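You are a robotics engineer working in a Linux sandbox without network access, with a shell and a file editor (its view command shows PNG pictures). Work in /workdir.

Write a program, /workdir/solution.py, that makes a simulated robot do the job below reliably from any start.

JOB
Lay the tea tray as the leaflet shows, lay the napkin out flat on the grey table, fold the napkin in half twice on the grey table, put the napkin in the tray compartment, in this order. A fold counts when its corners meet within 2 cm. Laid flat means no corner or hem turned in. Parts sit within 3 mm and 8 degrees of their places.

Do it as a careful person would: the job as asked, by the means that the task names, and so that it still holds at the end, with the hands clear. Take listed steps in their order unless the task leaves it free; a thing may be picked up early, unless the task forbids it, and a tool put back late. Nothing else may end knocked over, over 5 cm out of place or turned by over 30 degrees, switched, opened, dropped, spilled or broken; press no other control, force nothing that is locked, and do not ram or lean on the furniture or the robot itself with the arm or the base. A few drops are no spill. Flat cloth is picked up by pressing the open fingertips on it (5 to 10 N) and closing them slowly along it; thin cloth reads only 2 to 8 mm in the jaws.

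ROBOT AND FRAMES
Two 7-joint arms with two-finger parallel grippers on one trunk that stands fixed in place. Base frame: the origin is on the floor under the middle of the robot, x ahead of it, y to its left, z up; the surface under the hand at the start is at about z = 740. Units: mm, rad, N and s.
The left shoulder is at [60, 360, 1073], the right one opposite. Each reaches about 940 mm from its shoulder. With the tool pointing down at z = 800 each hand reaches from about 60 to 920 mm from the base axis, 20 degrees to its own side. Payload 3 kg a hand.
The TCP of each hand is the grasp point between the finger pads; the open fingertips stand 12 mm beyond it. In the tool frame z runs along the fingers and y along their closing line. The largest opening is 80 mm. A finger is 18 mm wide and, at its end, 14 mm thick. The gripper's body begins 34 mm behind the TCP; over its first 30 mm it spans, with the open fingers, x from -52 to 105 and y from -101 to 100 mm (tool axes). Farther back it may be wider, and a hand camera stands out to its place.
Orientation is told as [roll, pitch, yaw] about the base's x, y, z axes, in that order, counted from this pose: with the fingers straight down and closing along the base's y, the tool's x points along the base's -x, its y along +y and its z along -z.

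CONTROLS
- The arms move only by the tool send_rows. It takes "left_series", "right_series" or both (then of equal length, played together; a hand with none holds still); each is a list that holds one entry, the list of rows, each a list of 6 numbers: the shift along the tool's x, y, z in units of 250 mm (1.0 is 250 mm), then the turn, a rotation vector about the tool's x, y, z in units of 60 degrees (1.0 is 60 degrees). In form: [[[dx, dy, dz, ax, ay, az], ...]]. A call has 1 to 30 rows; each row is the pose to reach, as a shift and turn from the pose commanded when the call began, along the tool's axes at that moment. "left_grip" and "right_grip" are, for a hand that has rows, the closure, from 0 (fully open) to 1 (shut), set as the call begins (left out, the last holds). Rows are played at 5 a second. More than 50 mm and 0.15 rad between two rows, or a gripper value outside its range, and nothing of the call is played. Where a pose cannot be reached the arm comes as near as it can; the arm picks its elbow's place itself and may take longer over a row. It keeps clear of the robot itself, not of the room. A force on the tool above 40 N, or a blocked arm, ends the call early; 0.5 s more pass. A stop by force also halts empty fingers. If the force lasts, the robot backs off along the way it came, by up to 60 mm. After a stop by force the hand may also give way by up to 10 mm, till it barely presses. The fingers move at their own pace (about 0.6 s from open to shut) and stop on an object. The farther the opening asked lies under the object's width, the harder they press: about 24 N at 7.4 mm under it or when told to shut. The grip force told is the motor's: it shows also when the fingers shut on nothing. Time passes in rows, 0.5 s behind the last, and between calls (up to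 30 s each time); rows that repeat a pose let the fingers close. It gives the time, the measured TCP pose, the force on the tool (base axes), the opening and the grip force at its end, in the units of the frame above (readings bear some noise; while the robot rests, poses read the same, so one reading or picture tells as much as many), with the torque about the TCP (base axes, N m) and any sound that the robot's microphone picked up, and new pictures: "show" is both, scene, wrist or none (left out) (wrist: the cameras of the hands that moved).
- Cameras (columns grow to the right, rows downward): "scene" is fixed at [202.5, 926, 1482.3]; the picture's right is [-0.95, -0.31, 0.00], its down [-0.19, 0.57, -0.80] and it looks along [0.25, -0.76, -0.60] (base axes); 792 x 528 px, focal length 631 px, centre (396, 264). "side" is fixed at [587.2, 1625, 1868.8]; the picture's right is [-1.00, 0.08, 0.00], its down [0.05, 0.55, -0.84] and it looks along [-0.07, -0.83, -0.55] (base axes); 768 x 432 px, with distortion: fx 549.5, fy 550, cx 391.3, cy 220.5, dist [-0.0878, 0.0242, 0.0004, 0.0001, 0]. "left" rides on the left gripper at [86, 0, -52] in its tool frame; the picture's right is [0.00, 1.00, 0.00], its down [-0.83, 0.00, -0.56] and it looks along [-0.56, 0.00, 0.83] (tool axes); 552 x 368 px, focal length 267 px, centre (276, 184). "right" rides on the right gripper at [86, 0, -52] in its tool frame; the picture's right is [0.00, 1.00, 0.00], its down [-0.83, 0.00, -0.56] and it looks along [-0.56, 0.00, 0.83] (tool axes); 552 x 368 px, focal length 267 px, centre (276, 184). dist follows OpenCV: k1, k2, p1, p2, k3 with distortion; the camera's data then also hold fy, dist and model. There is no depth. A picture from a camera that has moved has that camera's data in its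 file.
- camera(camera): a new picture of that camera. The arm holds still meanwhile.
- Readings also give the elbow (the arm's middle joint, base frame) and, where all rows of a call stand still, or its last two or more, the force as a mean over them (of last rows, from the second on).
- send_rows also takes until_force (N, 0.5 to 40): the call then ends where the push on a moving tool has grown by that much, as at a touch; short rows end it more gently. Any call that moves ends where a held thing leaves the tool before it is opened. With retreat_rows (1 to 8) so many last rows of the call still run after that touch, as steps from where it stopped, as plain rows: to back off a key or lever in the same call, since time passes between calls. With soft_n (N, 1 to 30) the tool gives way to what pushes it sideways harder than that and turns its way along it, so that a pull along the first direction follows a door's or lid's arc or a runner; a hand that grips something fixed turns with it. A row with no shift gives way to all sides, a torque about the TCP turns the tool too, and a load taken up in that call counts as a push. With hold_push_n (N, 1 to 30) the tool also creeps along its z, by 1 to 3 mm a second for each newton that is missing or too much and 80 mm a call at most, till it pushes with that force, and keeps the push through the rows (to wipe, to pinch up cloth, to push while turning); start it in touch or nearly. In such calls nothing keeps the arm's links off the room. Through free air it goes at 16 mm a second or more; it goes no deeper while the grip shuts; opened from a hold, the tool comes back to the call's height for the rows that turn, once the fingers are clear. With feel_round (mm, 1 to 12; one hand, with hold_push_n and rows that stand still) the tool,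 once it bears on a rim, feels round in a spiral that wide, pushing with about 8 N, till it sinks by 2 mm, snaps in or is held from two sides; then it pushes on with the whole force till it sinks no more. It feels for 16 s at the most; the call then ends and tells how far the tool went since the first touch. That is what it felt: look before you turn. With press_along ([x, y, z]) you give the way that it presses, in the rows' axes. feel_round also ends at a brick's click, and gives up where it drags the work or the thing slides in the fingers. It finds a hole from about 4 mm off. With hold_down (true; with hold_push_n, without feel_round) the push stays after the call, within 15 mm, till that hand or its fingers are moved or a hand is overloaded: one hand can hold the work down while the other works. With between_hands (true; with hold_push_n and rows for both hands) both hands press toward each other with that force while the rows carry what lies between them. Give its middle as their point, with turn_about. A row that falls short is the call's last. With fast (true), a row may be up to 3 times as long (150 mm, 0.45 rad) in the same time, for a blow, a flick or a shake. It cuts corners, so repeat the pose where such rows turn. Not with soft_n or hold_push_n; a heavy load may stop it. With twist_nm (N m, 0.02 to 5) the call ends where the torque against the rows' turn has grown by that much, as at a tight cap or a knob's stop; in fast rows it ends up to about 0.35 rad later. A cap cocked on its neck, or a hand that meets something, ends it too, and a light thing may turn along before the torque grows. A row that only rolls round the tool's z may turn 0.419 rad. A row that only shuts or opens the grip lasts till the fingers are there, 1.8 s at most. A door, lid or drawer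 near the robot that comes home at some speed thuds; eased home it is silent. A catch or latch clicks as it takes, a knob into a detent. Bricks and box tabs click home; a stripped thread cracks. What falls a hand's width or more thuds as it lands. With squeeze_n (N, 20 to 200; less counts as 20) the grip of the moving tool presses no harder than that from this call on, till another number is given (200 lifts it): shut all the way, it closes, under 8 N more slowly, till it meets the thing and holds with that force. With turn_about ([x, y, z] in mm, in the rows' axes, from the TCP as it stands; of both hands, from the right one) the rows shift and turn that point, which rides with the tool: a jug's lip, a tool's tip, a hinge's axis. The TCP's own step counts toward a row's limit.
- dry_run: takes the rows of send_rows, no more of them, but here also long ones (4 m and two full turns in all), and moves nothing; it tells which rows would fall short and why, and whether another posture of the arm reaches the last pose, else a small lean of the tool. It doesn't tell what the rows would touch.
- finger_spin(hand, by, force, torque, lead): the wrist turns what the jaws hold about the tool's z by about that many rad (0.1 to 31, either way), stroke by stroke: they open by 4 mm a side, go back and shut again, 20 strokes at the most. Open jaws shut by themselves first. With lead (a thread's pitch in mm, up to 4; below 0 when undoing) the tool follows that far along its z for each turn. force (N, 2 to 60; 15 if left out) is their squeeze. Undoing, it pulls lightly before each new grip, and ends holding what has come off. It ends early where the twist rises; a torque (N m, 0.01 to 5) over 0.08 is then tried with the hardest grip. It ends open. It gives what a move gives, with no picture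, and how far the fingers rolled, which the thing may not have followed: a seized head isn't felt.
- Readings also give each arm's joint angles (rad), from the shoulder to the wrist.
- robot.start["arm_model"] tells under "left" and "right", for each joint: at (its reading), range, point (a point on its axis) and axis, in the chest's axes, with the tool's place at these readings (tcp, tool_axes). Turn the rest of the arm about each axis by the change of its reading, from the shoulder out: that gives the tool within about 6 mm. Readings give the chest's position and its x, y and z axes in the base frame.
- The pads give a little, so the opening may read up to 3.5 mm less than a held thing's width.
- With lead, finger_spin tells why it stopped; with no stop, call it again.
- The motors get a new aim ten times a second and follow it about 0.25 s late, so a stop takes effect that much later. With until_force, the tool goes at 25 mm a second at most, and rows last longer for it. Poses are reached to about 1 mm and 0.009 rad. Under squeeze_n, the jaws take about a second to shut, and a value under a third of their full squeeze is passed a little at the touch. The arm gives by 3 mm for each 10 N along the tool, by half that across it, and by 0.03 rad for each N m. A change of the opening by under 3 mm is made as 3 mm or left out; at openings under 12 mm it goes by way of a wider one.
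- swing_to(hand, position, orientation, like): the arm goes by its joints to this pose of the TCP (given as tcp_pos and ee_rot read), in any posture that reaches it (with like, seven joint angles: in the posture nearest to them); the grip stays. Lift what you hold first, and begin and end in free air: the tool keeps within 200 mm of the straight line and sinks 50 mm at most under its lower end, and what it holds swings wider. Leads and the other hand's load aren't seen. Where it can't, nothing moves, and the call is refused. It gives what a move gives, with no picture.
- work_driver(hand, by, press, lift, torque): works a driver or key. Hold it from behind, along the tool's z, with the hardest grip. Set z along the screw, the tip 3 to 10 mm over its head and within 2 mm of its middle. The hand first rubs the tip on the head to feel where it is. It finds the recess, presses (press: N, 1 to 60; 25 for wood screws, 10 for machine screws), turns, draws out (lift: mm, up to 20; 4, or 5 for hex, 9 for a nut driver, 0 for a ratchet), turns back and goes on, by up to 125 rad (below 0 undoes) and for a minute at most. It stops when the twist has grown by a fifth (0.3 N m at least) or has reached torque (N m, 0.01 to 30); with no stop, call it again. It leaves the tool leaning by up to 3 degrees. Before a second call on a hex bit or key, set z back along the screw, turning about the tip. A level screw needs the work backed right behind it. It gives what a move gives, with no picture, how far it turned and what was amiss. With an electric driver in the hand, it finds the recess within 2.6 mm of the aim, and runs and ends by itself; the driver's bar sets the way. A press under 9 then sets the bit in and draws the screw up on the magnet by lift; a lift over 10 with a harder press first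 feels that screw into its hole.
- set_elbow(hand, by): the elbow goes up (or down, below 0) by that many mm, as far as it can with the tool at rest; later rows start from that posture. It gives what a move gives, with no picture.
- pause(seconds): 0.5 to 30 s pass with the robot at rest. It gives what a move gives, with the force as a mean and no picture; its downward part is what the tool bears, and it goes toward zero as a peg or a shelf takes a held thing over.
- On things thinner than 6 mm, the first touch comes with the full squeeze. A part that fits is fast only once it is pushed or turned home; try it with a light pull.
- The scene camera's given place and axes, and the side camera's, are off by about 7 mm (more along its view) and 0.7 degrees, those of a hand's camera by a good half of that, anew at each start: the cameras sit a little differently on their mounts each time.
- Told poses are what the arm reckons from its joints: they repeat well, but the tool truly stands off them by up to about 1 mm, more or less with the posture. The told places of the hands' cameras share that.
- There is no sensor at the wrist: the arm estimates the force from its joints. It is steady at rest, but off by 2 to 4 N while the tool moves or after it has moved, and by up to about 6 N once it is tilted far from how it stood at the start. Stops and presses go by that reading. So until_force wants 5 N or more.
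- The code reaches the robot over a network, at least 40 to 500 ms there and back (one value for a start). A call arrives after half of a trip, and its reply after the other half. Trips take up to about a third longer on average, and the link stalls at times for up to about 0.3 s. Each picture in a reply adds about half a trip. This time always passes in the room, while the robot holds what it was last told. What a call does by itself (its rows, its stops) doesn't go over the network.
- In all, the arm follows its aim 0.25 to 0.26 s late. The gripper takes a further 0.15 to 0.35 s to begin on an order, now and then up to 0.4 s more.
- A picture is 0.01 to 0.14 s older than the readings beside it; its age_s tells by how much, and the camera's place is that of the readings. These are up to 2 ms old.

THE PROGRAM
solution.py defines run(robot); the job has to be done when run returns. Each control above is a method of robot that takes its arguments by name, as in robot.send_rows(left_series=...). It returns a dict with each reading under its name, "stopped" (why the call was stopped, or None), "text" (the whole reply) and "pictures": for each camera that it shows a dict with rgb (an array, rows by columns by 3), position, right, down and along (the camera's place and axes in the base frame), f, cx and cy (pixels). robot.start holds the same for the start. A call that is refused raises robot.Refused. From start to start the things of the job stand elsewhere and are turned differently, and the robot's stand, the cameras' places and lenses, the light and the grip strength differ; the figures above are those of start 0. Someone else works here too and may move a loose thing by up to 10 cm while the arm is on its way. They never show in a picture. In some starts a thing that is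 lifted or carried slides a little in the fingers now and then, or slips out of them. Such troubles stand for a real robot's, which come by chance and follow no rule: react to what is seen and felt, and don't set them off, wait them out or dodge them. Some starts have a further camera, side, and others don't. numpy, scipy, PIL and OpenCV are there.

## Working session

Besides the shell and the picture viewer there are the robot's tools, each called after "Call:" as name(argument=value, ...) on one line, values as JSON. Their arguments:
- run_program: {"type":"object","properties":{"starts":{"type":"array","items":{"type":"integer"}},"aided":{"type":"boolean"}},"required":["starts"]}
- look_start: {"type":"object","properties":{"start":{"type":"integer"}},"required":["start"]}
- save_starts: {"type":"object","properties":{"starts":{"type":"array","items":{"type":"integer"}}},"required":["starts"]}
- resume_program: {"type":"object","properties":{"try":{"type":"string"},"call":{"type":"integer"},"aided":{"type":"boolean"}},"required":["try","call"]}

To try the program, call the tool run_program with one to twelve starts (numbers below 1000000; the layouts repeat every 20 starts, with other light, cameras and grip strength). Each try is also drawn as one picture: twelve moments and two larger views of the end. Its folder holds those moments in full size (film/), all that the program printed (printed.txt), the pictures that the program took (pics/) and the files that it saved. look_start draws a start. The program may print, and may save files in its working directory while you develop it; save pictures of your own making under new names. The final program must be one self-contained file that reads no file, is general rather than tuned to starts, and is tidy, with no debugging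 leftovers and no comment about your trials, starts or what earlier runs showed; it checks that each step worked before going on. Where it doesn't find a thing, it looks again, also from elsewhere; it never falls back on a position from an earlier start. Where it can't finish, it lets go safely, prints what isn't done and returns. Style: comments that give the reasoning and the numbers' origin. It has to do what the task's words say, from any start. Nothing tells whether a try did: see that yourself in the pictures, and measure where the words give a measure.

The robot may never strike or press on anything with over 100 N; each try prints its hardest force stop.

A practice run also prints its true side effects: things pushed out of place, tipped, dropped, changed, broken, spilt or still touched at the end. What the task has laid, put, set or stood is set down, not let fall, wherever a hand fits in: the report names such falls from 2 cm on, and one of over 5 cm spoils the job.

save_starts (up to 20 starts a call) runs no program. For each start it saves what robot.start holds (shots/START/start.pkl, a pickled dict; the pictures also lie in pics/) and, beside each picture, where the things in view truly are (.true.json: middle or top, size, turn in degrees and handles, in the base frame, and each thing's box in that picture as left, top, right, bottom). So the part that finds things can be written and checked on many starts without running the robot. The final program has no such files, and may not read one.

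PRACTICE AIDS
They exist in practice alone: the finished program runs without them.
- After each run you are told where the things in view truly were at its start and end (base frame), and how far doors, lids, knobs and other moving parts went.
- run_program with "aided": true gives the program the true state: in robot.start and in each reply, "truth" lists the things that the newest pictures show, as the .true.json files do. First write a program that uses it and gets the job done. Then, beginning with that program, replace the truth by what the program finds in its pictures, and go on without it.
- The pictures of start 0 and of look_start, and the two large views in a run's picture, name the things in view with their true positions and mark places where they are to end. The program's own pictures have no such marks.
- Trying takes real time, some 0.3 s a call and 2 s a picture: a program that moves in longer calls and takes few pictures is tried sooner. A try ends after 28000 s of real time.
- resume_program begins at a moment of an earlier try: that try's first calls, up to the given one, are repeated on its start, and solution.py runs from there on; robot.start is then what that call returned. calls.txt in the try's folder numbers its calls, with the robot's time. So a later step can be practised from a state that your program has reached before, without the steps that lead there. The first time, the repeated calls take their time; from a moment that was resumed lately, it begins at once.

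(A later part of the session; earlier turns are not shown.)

```bash
cd /workdir; for s in 60 61 62 63 64 65 66 67 68 69 70 71; do echo "== $s $(tail -1 runs/144_start$s/calls.txt) $(grep -o 'rt[0-9]*' runs/144_start$s/out.txt | tail -1)"; grep -E "REL|SHAPE|FOLD|STOW|FAILED|GIVEUP" runs/144_start$s/out.txt | cut -c1-200 | head -14; done; free -m; nproc
```

```text
== 60 751 1411.4 s swing_to rt2472
FAILED it slipped out of the fingers
FOLD 1 lean [np.float64(0.5), np.float64(0.28)] -1.1 0 0 55 15
PIC lift w 2.0 REL1 [291, -8] [285, -5]
PIC hang w 2.0 REL1 [-1, -6] [-2, -7]
REL1 [3, -5] [6, -1]
SHAPE 1 [164.2 329.7] 0.94
FOLD 2 lean [np.float64(0.36), np.float64(0.0)] len 137
PIC lift w 2.9 REL1 [4, -1] [-1, 5]
PIC down w 2.9 REL back [4, 1, 4, -9] side [8, -10, -8, 11] max 24 top 776 open 0.25
REL back [4, 1, 4, -9] side [8, -10, -9, 11] max 24 top 762 open 0.28
SHAPE 2 [166.6 182.2] 0.921
STOW 0.0265 ['left']
REL back [2, 0, 4, -6] side [14, 0, -1, -13] max 28 top 784 open 0.21
== 61 537 975.7 s send_rows rt1586
FOLD 1 lean [np.float64(0.5), np.float64(0.28)] -1.1 0 0 20 40
PIC lift w 2.2 REL1 [288, -4] [286, -3]
PIC hang w 2.2 REL1 [9, -2] [4, -5]
REL1 [6, -3] [4, -3]
SHAPE 1 [163.5 330.3] 0.952
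FOLD 2 lean [np.float64(0.36), np.float64(0.0)] len 134
PIC lift w 2.9 REL1 [1, 3] [0, 4]
PIC down w 2.9 REL back [2, 4, 4, -9] side [-3, -3, 3, 3] max 15 top 777 open 0.23
REL back [2, 4, 3, -9] side [-3, -3, 2, 3] max 15 top 758 open 0.26
SHAPE 2 [161.4 164.3] 0.981
STOW -0.306 ['right']
REL back [-1, 5, 2, -5] side [-1, -2, 4, -1] max 10 top 771 open 0.25
== 62 805 1477.9 s swing_to rt2480
FOLD 1 lean [np.float64(0.13), np.float64(0.13)] -1.1 0 0 20 40
PIC lift w 1.9 REL1 [291, -10] [285, 1]
PIC hang w 1.9 REL1 [21, -10] [13, -2]
REL1 [5, -7] [0, 6]
SHAPE 1 [163.2 331.1] 0.955
FOLD 2 lean [np.float64(0.36), np.float64(0.0)] len 134
PIC lift w 2.7 REL1 [8, 4] [-14, 4]
PIC down w 2.7 REL back [14, 11, -10, -15] side [-5, -11, 6, 10] max 35 top 783 open 0.23
REL back [14, 12, -11, -15] side [-5, -11, 6, 10] max 36 top 769 open 0.26
SHAPE 2 [160.2 173.4] 0.949
STOW -0.326 ['right']
== 63 409 674.1 s send_rows rt805
== 64 460 772.7 s swing_to rt1224
FOLD 1 lean [np.float64(0.0), np.float64(0.13)] -1.1 0 0 20 40
PIC lift w 2.0 REL1 [288, 1] [285, -3]
PIC hang w 2.0 REL1 [18, 2] [7, -3]
REL1 [5, 0] [11, -2]
SHAPE 1 [161.8 337. ] 0.954
FOLD 2 lean [np.float64(0.36), np.float64(0.0)] len 141
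PIC lift w 2.8 REL1 [4, 6] [0, 10]
PIC down w 2.8 REL back [2, 6, 6, -14] side [-4, -7, 5, 6] max 24 top 780 open 0.23
REL back [2, 6, 6, -14] side [-4, -7, 5, 6] max 24 top 765 open 0.26
SHAPE 2 [164.3 166.1] 0.973
STOW 0.476 ['right']
REL back [4, 12, 16, -32] side [-3, -1, 5, 0] max 49 top 780 open 0.22
== 65 553 1163.9 s swing_to rt1803
FAILED the right hand does not get to its goal
FOLD 1 lean [np.float64(0.13), np.float64(0.0)] -1.1 0 0 20 40
PIC lift w 2.1 REL1 [288, 1] [283, -2]
PIC hang w 2.1 REL1 [16, -4] [6, -6]
REL1 [6, -3] [10, -5]
SHAPE 1 [165.4 332.2] 0.952
FOLD 2 lean [np.float64(0.36), np.float64(0.0)] len 140
PIC lift w 3.1 REL1 [2, 6] [4, 8]
PIC down w 3.1 REL back [-14, 17, 20, -23] side [0, -9, 3, 6] max 43 top 775 open 0.25
REL back [-14, 17, 20, -23] side [0, -9, 3, 6] max 43 top 766 open 0.27
SHAPE 2 [163.5 176.3] 0.958
STOW -0.49 ['right']
PIC shut w 6.5 REL back [-8, 1, 13, -6] side [-3, 0, 3, 0] max 39 top 775 open 0.21
PIC hang w 3.9 REL1 [10, 7] [27, -1]
== 66 1727 3718.9 s swing_to rt5781
FAILED it is not where the fingers came to take it
FOLD 1 lean [np.float64(0.5), np.float64(0.5)] -1.1 0 0 20 40
PIC lift w 2.0 REL1 [288, -13] [279, 34]
PIC hang w 2.0 REL1 [-1, -5] [-6, 30]
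REL1 [-1, -8] [0, 38]
SHAPE 1 [166.5 329. ] 0.952
FOLD 2 lean [np.float64(0.28), np.float64(0.0)] len 142
PIC lift w 2.2 REL1 [14, 2] [-41, 3]
PIC down w 2.2 REL back [17, 23, -17, -23] side [-42, -39, 27, 54] max 105 top 770 open 0.29
REL back [21, 26, -19, -28] side [-40, -36, 25, 51] max 104 top 776 open 0.3
SHAPE 0 [199.  202.6] 0.752
REL back [21, 26, -19, -28] side [-40, -36, 25, 51] max 104 top 776 open 0.3
REL back [18, 19, -12, -25] side [-43, -41, 30, 54] max 107 top 776 open 0.3
REL back [4, 6, -1, -9] side [-47, -45, 33, 60] max 108 top 777 open 0.3
== 67 630 1349.4 s swing_to rt2181
FAILED it is not where the fingers came to take it
FOLD 1 lean [np.float64(0.28), np.float64(0.13)] -1.1 0 0 20 40
PIC lift w 1.8 REL1 [290, -7] [283, -5]
PIC hang w 1.8 REL1 [23, -8] [6, 0]
REL1 [4, -6] [8, 0]
SHAPE 1 [165.7 333.1] 0.963
FOLD 2 lean [np.float64(0.28), np.float64(0.0)] len 141
FAILED the fingers have missed the napkin
REL1 [7, 4] [-2, 4]
SHAPE 1 [166.  319.9] 0.97
FAILED the hands cannot get at the fold
REL1 [7, 4] [-2, 4]
SHAPE 1 [165.9 319.6] 0.972
FAILED the hands cannot get at the fold
== 68 678 1244.0 s swing_to rt2154
FOLD 1 lean [np.float64(0.28), np.float64(0.13)] -1.1 0 0 20 40
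PIC lift w 2.0 REL1 [283, -6] [286, -7]
PIC hang w 2.0 REL1 [5, -7] [5, -7]
REL1 [4, -6] [5, -3]
SHAPE 1 [166.3 332.2] 0.958
FOLD 2 lean [np.float64(0.36), np.float64(0.0)] len 140
PIC lift w 2.6 REL1 [8, 4] [0, 5]
PIC down w 2.6 REL back [12, 1, 2, -15] side [-7, -3, 5, 4] max 30 top 776 open 0.23
REL back [12, 1, 2, -15] side [-7, -3, 5, 4] max 30 top 765 open 0.26
SHAPE 2 [163.3 170.3] 0.942
STOW 0.0101 ['right']
REL back [10, 0, 3, -13] side [-6, -3, 1, 8] max 26 top 771 open 0.25
== 69 786 1714.2 s send_rows rt2635
FAILED it slipped out of the fingers
FAILED it is not where the fingers came to take it
FAILED it is not where the fingers came to take it
FAILED it is not where the fingers came to take it
FAILED it is not where the fingers came to take it
FAILED it is not where the fingers came to take it
FAILED it is not where the fingers came to take it
FAILED it is not where the fingers came to take it
FAILED it slipped out of the fingers
FOLD 1 lean [np.float64(0.5), np.float64(0.5)] -0.9 0 0 20 40
PIC lift w 1.8 REL1 [287, -5] [285, -5]
PIC hang w 1.8 REL1 [1, -6] [5, -6]
REL1 [4, -5] [7, -6]
SHAPE 1 [166.4 333.2] 0.96
== 70 360 760.7 s camera rt980
FAILED the right hand does not get to its goal
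FAILED the right hand does not get to its goal
FAILED the right hand does not get to its goal
FAILED the right hand does not get to its goal
FAILED the right hand does not get to its goal
FAILED the right hand does not get to its goal
== 71 991 1973.8 s send_rows rt2944
FAILED it slipped out of the fingers
GIVEUP the napkin does not lie flat
               total        used        free      shared  buff/cache   available
Mem:            3984         354        3513          13         360        3630
Swap:              0           0           0
2
```

```bash
cd /workdir; cat /tmp/common.py; cat src/xl.py; cat x.sh
```

```text
def held_state(robot):
    room,c=setup(robot,True)
    ends=vec(*(fingertips(room.pose(h)) for h in HANDS)); lead=SPY.lead=across(unit(ends[0]-ends[1]))
    return room,c,ends,lead
def side_pic(room,tag,cam='left'):
    SPY.tag=tag; room.robot.camera(camera=cam); SPY.tag=''
def stow_paths(c,spot,lead,landing,opening):
    room=c.room
    for twist in sorted(wrap(bearing(room.tray.R[:, 0]) + vec(0, np.pi) - bearing(lead)), key=abs):
        if paths := c.stance(hoist(spot[None], lead, twist, apply(room.tray, COMPARTMENT), landing, landing[0][1]), opening):
            return paths,heading(bearing(lead)+twist)
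def final(c):
    room=c.room; c.rise(); m=apply(room.tray, COMPARTMENT); room.go(RIGHT,above(RIGHT,m,200,yaw_and_lean(RIGHT,room.pose(RIGHT))[0]),opening=80); dbg(pic(room,RIGHT,'end'))
def finish_fold(room,c,lead,length=40):
    P={h:room.pose(h) for h in HANDS}
    room.rest(HANDS,2,opening=30)
    room.move({h:[shifted(P[h],at(a*length*lead,z-15)) for a,z in ((0.6,11),(0.85,4),(1,-1),(1,-1))] for h in HANDS},step=5); dbg(pic(room,RIGHT,'swept'))
    c.rise(); dbg(pic(room,RIGHT,'folded')); SPY.last=vec(*SPY.truth['napkin']['own_corners'])
def pinch_stow(c,spot,lead,bite,opening):
    room=c.room; e=81-bite
    paths,way=stow_paths(c,spot,lead,[(-135,250),(-135,125),(-60,85),(e+10,45),(e+25,30),(e+12,16),(e,8)],opening)
    [(h,path)]=paths.items()
    c.pinch(paths,opening,FIRM); dbg(shut(room,paths,spot,SPY.lead))
    c.carry({h:path[:-2]},opening); SPY.lead=heading(bearing(SPY.lead)+bearing(way)-bearing(lead))
    room.move({h:path[-2:]},step=6); dbg(pic(room,h,'down'))
    c.smooth({h:shifted(path[-1],-8*UP)},opening); dbg(pic(room,h,'open'))
    final(c)
def knock(room,c,lead,two,ks=(0,6,12,18)):
    s=c.look(); side=across(lead); C=SPY.last[:,:2]
    hem=(C@side).min()-6; b=s.outline@side; a=s.outline@lead
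    spine=a[abs(b-hem+8)<6].max(initial=a.max()-20)+2; tail=(C@lead).min()
    dbg('hem',hem,spine,tail)
    p=lambda a,b:a*lead+b*side
    paths=c.stance([stroke(p(spine+9+8,hem-8),-8*lead,facing(lead))]*two+[stroke(p(tail-9-8,hem),8*lead,facing(lead))],0,(0.5,0))
    c.approach(paths,0); *stop,push=paths
    room.move({push:shifted(paths[push][0],-3*UP)},step=1); room.rest([push],3); f=room.force(push)[2]; z=room.pose(push).p[2]; dbg('touch',z,f)
    room.shift([push],max(f-1,0)*0.3*UP); room.rest([push],3); dbg('touch',room.pose(push).p[2],room.force(push)[2])
    for h in stop: room.move({h:paths[h][-1]},step=2)
    for k in ks:
        room.move({push:Pose(at(paths[push][-1].p[:2]+k*lead,room.pose(push).p[2]),paths[push][0].R)},step=2); dbg(pic(room,push,'push'),[pic(room,h,'stop')[:0] for h in stop])
    room.move({push:shifted(room.pose(push),at(-20*lead,2))},step=4); dbg(pic(room,push,'off'))
    c.rise(); dbg(pic(room,push,'end'))
def corners(): return vec(*SPY.truth['napkin']['own_corners'])[:,:2]
def knock1(room,c,way,inward,beyond=8,inset=4):
    C=corners(); p=lambda a,b:a*way+b*inward
    a0,a1=(C@way).min(),(C@way).max(); b=(C@inward).max()+inset
    paths=c.stance([stroke(p(a0-17,b),(a1-a0+8+beyond)*way,facing(way))],0,(0,0)); [(h,path)]=paths.items()
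    c.approach(paths,0)
    room.move({h:shifted(path[0],-3*UP)},step=1); room.rest([h],3); f=room.force(h)[2]
    room.shift([h],(f-5)*0.3*UP)
    room.move({h:Pose(at(path[-1].p,room.pose(h).p[2]),path[0].R)},step=2); dbg(h,f,pic(room,h,'push'))
    room.move({h:[shifted(room.pose(h),at(-15*way,2)),shifted(room.pose(h),at(-15*way,70))]},step=8); dbg(pic(room,h,'off'))

import os,re,glob,json
START=int(os.getcwd().split('start')[-1]) if 'start' in os.getcwd() else 0
def setup(robot,parts=True):
    room=Room(robot)
    for f in sorted(glob.glob('/workdir/runs/*_start%d/out.txt'%START)):
        for l in open(f):
            if l.startswith('MOUNT'): room.mount[l.split()[1]]=vec(*re.search(r'\[(.*?)\]',l).group(1).split())/[1,1,1,57,57,57]
    if len(room.mount)<2: room.mount={}; room.survey()
    else:
        for h in HANDS: dbg('MOUNT',h,room.mount[h]*[1,1,1,57,57,57])
    T=json.load(open('/workdir/truth.json'))[str(START%20)]
    P=lambda n,dy=0:Pose(at(T[n].get('centre',T[n].get('top')),740),turn(np.radians(T[n]['yaw']+dy)*UP))
    room.table=P('grey table',-90); room.tray=P('tea tray'); room.leaflet=P('leaflet',90)
    if 'white parts board' in T: room.board=P('white parts board',90)
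    if parts:
        for p in SEATS:
            if parts==2: room.parts[p]=room.seat(p)
            elif _NAMES[p.name] in T: room.parts[p]=shifted(P(_NAMES[p.name]),8*UP)
    room.napkin=vec(T['napkin']['centre']); c=Cloth(room)
    c.choose_place()
    return room,c
def home(room):
    for h in HANDS: room.swing(h,LOOKOUT[h])
def variant():
    if 'm_start' in os.getcwd(): return 0
    k=int(open('/workdir/v/variant').read()); open('/workdir/v/variant','w').write(str(k+1)); dbg('VARIANT',k); return k
#!/bin/bash
# usage: x.sh < experiment ; builds solution.py from all modules + helpers + experiment + harness
cd /workdir; cat src/xl.py - > /tmp/exp.py; ./build.sh /tmp/exp.py
echo 0 > /workdir/v/variant; chmod 666 /workdir/v/variant
```

```bash
cd /workdir; cat src/core.py; ls runs | sed 's/_start.*//' | uniq | tr '\n' ' '; df -h /workdir | tail -1
```

```text
import itertools
from collections import Counter, namedtuple

import cv2
import numpy as np
from scipy import ndimage
from scipy.optimize import least_squares
from scipy.spatial import cKDTree
from scipy.spatial.transform import Rotation

# ---------------------------------------------------------------- geometry

LEFT, RIGHT = HANDS = ("left", "right")
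OTHER = {LEFT: RIGHT, RIGHT: LEFT}
SIDE = {LEFT: 1.0, RIGHT: -1.0}
UP = np.array([0.0, 0.0, 1.0])
FINGERS_DOWN = np.diag([-1.0, 1.0, -1.0])  # tool axes at roll = pitch = yaw = 0
TABLE = 740.0  # height of the table top, as told
Pose = namedtuple("Pose", "p R")


class Failed(Exception):
    """A step that cannot be completed; the text says why."""


def vec(*values):
    return np.array(values, float)


def norm(v):
    return np.linalg.norm(v, axis=-1)


def unit(v):
    return v / np.maximum(norm(v), 1e-9)[..., None]


def wrap(angle):
    return (angle + np.pi) % (2 * np.pi) - np.pi


def heading(angle):
    return np.stack([np.cos(angle), np.sin(angle)], -1)


def bearing(v):
    return np.arctan2(v[..., 1], v[..., 0])


def across(v):
    """The level vector v turned a quarter turn to its left."""
    return np.stack([-v[..., 1], v[..., 0]], -1)


def at(xy, z):
    xy = np.asarray(xy, float)[..., :2]
    return np.concatenate([xy, np.broadcast_to(z, xy.shape[:-1])[..., None]], -1)


def turn(rotation_vector):
    return Rotation.from_rotvec(rotation_vector).as_matrix()


def tipped(lean):
    """Rotation that tips the vertical toward `lean`, by the length of `lean` in rad."""
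    return turn([-lean[1], lean[0], 0.0])


def lean_of(axis):
    return heading(bearing(axis)) * np.arccos(np.clip(axis[2], -1, 1))


def attitude(yaw, lean=(0.0, 0.0)):
    """Tool axes: fingers down, turned by `yaw`, then the wrist tipped toward `lean`."""
    return tipped(lean) @ turn(yaw * UP) @ FINGERS_DOWN


def shifted(pose, by):
    return Pose(pose.p + by, pose.R)


def drawn_back(pose, by):
    return shifted(pose, -by * pose.R[:, 2])


# ---------------------------------------------------------------- arms

SHOULDER = {hand: vec(60, 360 * SIDE[hand], 1073) for hand in HANDS}
# From arm_model: the wrist lies 207 mm behind the TCP, and the last joint turns
# 2.86 rad either way from a middle that is 0.785 rad inward of the arm's bearing.
WRIST_BACK, YAW_SPAN, YAW_MIDDLE = 207.0, 2.86, 0.785
TIP = 12.0  # fingertips beyond the TCP


def yaw_and_lean(hand, pose):
    """Inverse of attitude(), with the yaw unwrapped into the last joint's range.

    Also gives how far that yaw is from the middle of the range.
    """
    lean = lean_of(-pose.R[:, 2])
    yaw = bearing((tipped(lean).T @ pose.R @ FINGERS_DOWN)[:, 0])
    wrist = pose.p - WRIST_BACK * pose.R[:, 2]
    middle = bearing(wrist - SHOULDER[hand]) - SIDE[hand] * YAW_MIDDLE
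    return middle + wrap(yaw - middle), lean, abs(wrap(yaw - middle))


def wrist_of(hand, pose):
    """Where the forearm ends, and how steeply it runs down to there with the elbow up.

    From arm_model: the upper arm is 327 mm long, the forearm 393 mm, and it ends 88 mm off the tool's axis.
    """
    z, out = pose.R[:, 2], drawn_back(pose, WRIST_BACK).p - SHOULDER[hand]
    radial = unit(at(out, 0))
    wrist = out - 88 * unit(radial - (radial @ z) * z)
    span = np.clip(norm(wrist), 100, 719)
    return SHOULDER[hand] + wrist, np.arccos((span ** 2 + 393 ** 2 - 327 ** 2) / (2 * 393 * span)) - np.arcsin(unit(wrist)[2])


def comfort(hand, pose):
    """How far within the arm's reach a pose is: below 0 it is out of reach, from 1 on easy.

    The elbow's range lets the wrist be 213 to 719 mm from the shoulder. The wrist
    bends back by 0.58 rad from the forearm's end, which is itself bent by 0.21 rad.
    """
    (wrist, slope), z = wrist_of(hand, pose), pose.R[:, 2]
    out = wrist - SHOULDER[hand]
    bend = np.arctan2(-z[2], unit(at(out, 0)) @ z) - slope - 0.21
    return min((norm(out) - 225) / 60, (700 - norm(out)) / 60, (bend + 0.45) / 0.3,
               (YAW_SPAN - 0.2 - yaw_and_lean(hand, pose)[2]) / 0.6, 1)


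def between(hand, a, b, shares):
    """Poses part of the way from a to b, turning the way round that the last joint allows."""
    (yaw_a, lean_a, _), (yaw_b, lean_b, _) = yaw_and_lean(hand, a), yaw_and_lean(hand, b)
    return [Pose(a.p + s * (b.p - a.p), attitude(yaw_a + s * (yaw_b - yaw_a), lean_a + s * (lean_b - lean_a)))
            for s in shares]


def rows_needed(hand, a, b, step):
    (yaw_a, lean_a, _), (yaw_b, lean_b, _) = yaw_and_lean(hand, a), yaw_and_lean(hand, b)
    angle = np.hypot(abs(yaw_b - yaw_a) + 0.4 * norm(lean_b - lean_a), norm(lean_b - lean_a))
    return int(max(norm(b.p - a.p) / step, angle / 0.14)) + 1  # a row may turn 0.15 rad


class Arms:
    """Moves the two hands through poses given in the base frame."""

    def __init__(self, robot):
        self.robot = robot
        self.reading = robot.start

    def pose(self, hand):
        R = Rotation.from_euler("xyz", self.reading[hand + "_ee_rot"]).as_matrix() @ FINGERS_DOWN
        return Pose(vec(*self.reading[hand + "_tcp_pos"]), R)

    def width(self, hand):
        return self.reading[hand + "_width"]

    def force(self, hand):
        return vec(*self.reading.get(hand + "_mean force", self.reading[hand + "_force"]))

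    def series(self, paths):
        arguments = {}
        for hand, path in paths.items():
            now = self.pose(hand)
            arguments[hand + "_series"] = [[
                [*(now.R.T @ (pose.p - now.p) / 250),
                 *(Rotation.from_matrix(now.R.T @ pose.R).as_rotvec() / (np.pi / 3))] for pose in path]]
        return arguments

    def play(self, paths, opening=None, **options):
        """One call of send_rows. True if it was neither stopped nor fell short."""
        arguments = self.series(paths)
        if opening is not None:
            arguments.update({hand + "_grip": float(np.clip(1 - opening / 80, 0, 1)) for hand in paths})
        self.reading = self.robot.send_rows(**arguments, **options)
        return self.reading["stopped"] is None and not any("out of reach" in key for key in self.reading)

    def trace(self, goals, step):
        """Rows through each hand's waypoints; the hands pass their waypoints together."""
        goals = {hand: [goal] if isinstance(goal, Pose) else list(goal) for hand, goal in goals.items()}
        paths = {hand: [self.pose(hand)] for hand in goals}
        for leg in zip(*goals.values()):
            count = max(rows_needed(hand, paths[hand][-1], goal, step) for hand, goal in zip(goals, leg))
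            for hand, goal in zip(goals, leg):
                paths[hand] += between(hand, paths[hand][-1], goal, np.arange(1, count + 1) / count)
        return {hand: path[1:] for hand, path in paths.items()}

    def move(self, goals, step=47.0, opening=None, **options):
        """Straight moves of `step` mm a row (50 allowed), in calls of 30 rows."""
        paths = self.trace(goals, step)
        for start in range(0, len(next(iter(paths.values()))), 30):
            if not self.play({hand: path[start:start + 30] for hand, path in paths.items()}, opening, **options):
                return False
        return True

    def shift(self, hands, by, **options):
        return self.move({hand: shifted(self.pose(hand), by) for hand in hands}, **options)

    def rest(self, hands, rows, **options):
        return self.play({hand: [self.pose(hand)] * rows for hand in hands}, **options)

    def swing(self, hand, goal):
        """By the joints to `goal`, in the posture nearest to the plain one with the elbow up."""
        azimuth, yaw = bearing(goal.p - SHOULDER[hand]), yaw_and_lean(hand, goal)[0]
        try:
            self.reading = self.robot.swing_to(
                hand=hand, position=goal.p.tolist(),
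                like=[-SIDE[hand] * azimuth, 0.3, 0.0, 2.0, 0.0, 0.8, SIDE[hand] * (yaw - azimuth)],
                orientation=Rotation.from_matrix(goal.R @ FINGERS_DOWN).as_euler("xyz").tolist())
        except self.robot.Refused:
            return False
        return self.reading["stopped"] is None
002 003 004 005 006 007 008 009 010 011 012 013 014 015 016 017 018 019 020 021 022 023 024 025 026 027 028 029 030 031 032 033 034 035 036 037 038 039 040 041 042 043 044 045 046 047 048 049 050 051 052 053 054 055 056 057 058 059 060 061 062 063 064 065 066 067 068 069 070 071 072 073 074 075 076 077 078 079 080 081 082 083 084 085 086 087 088 089 090 091 092 093 094 095 096 097 098 099 100 101 102 103 104 105 106 107 108 109 110 111 112 113 114 115 116 117 118 119 120 121 122 123 124 125 126 127 128 129 130 131 132 133 134 135 136 137 138 139 140 141 142 143 144 /dev/vda        252G   14G   68G  17% /
```

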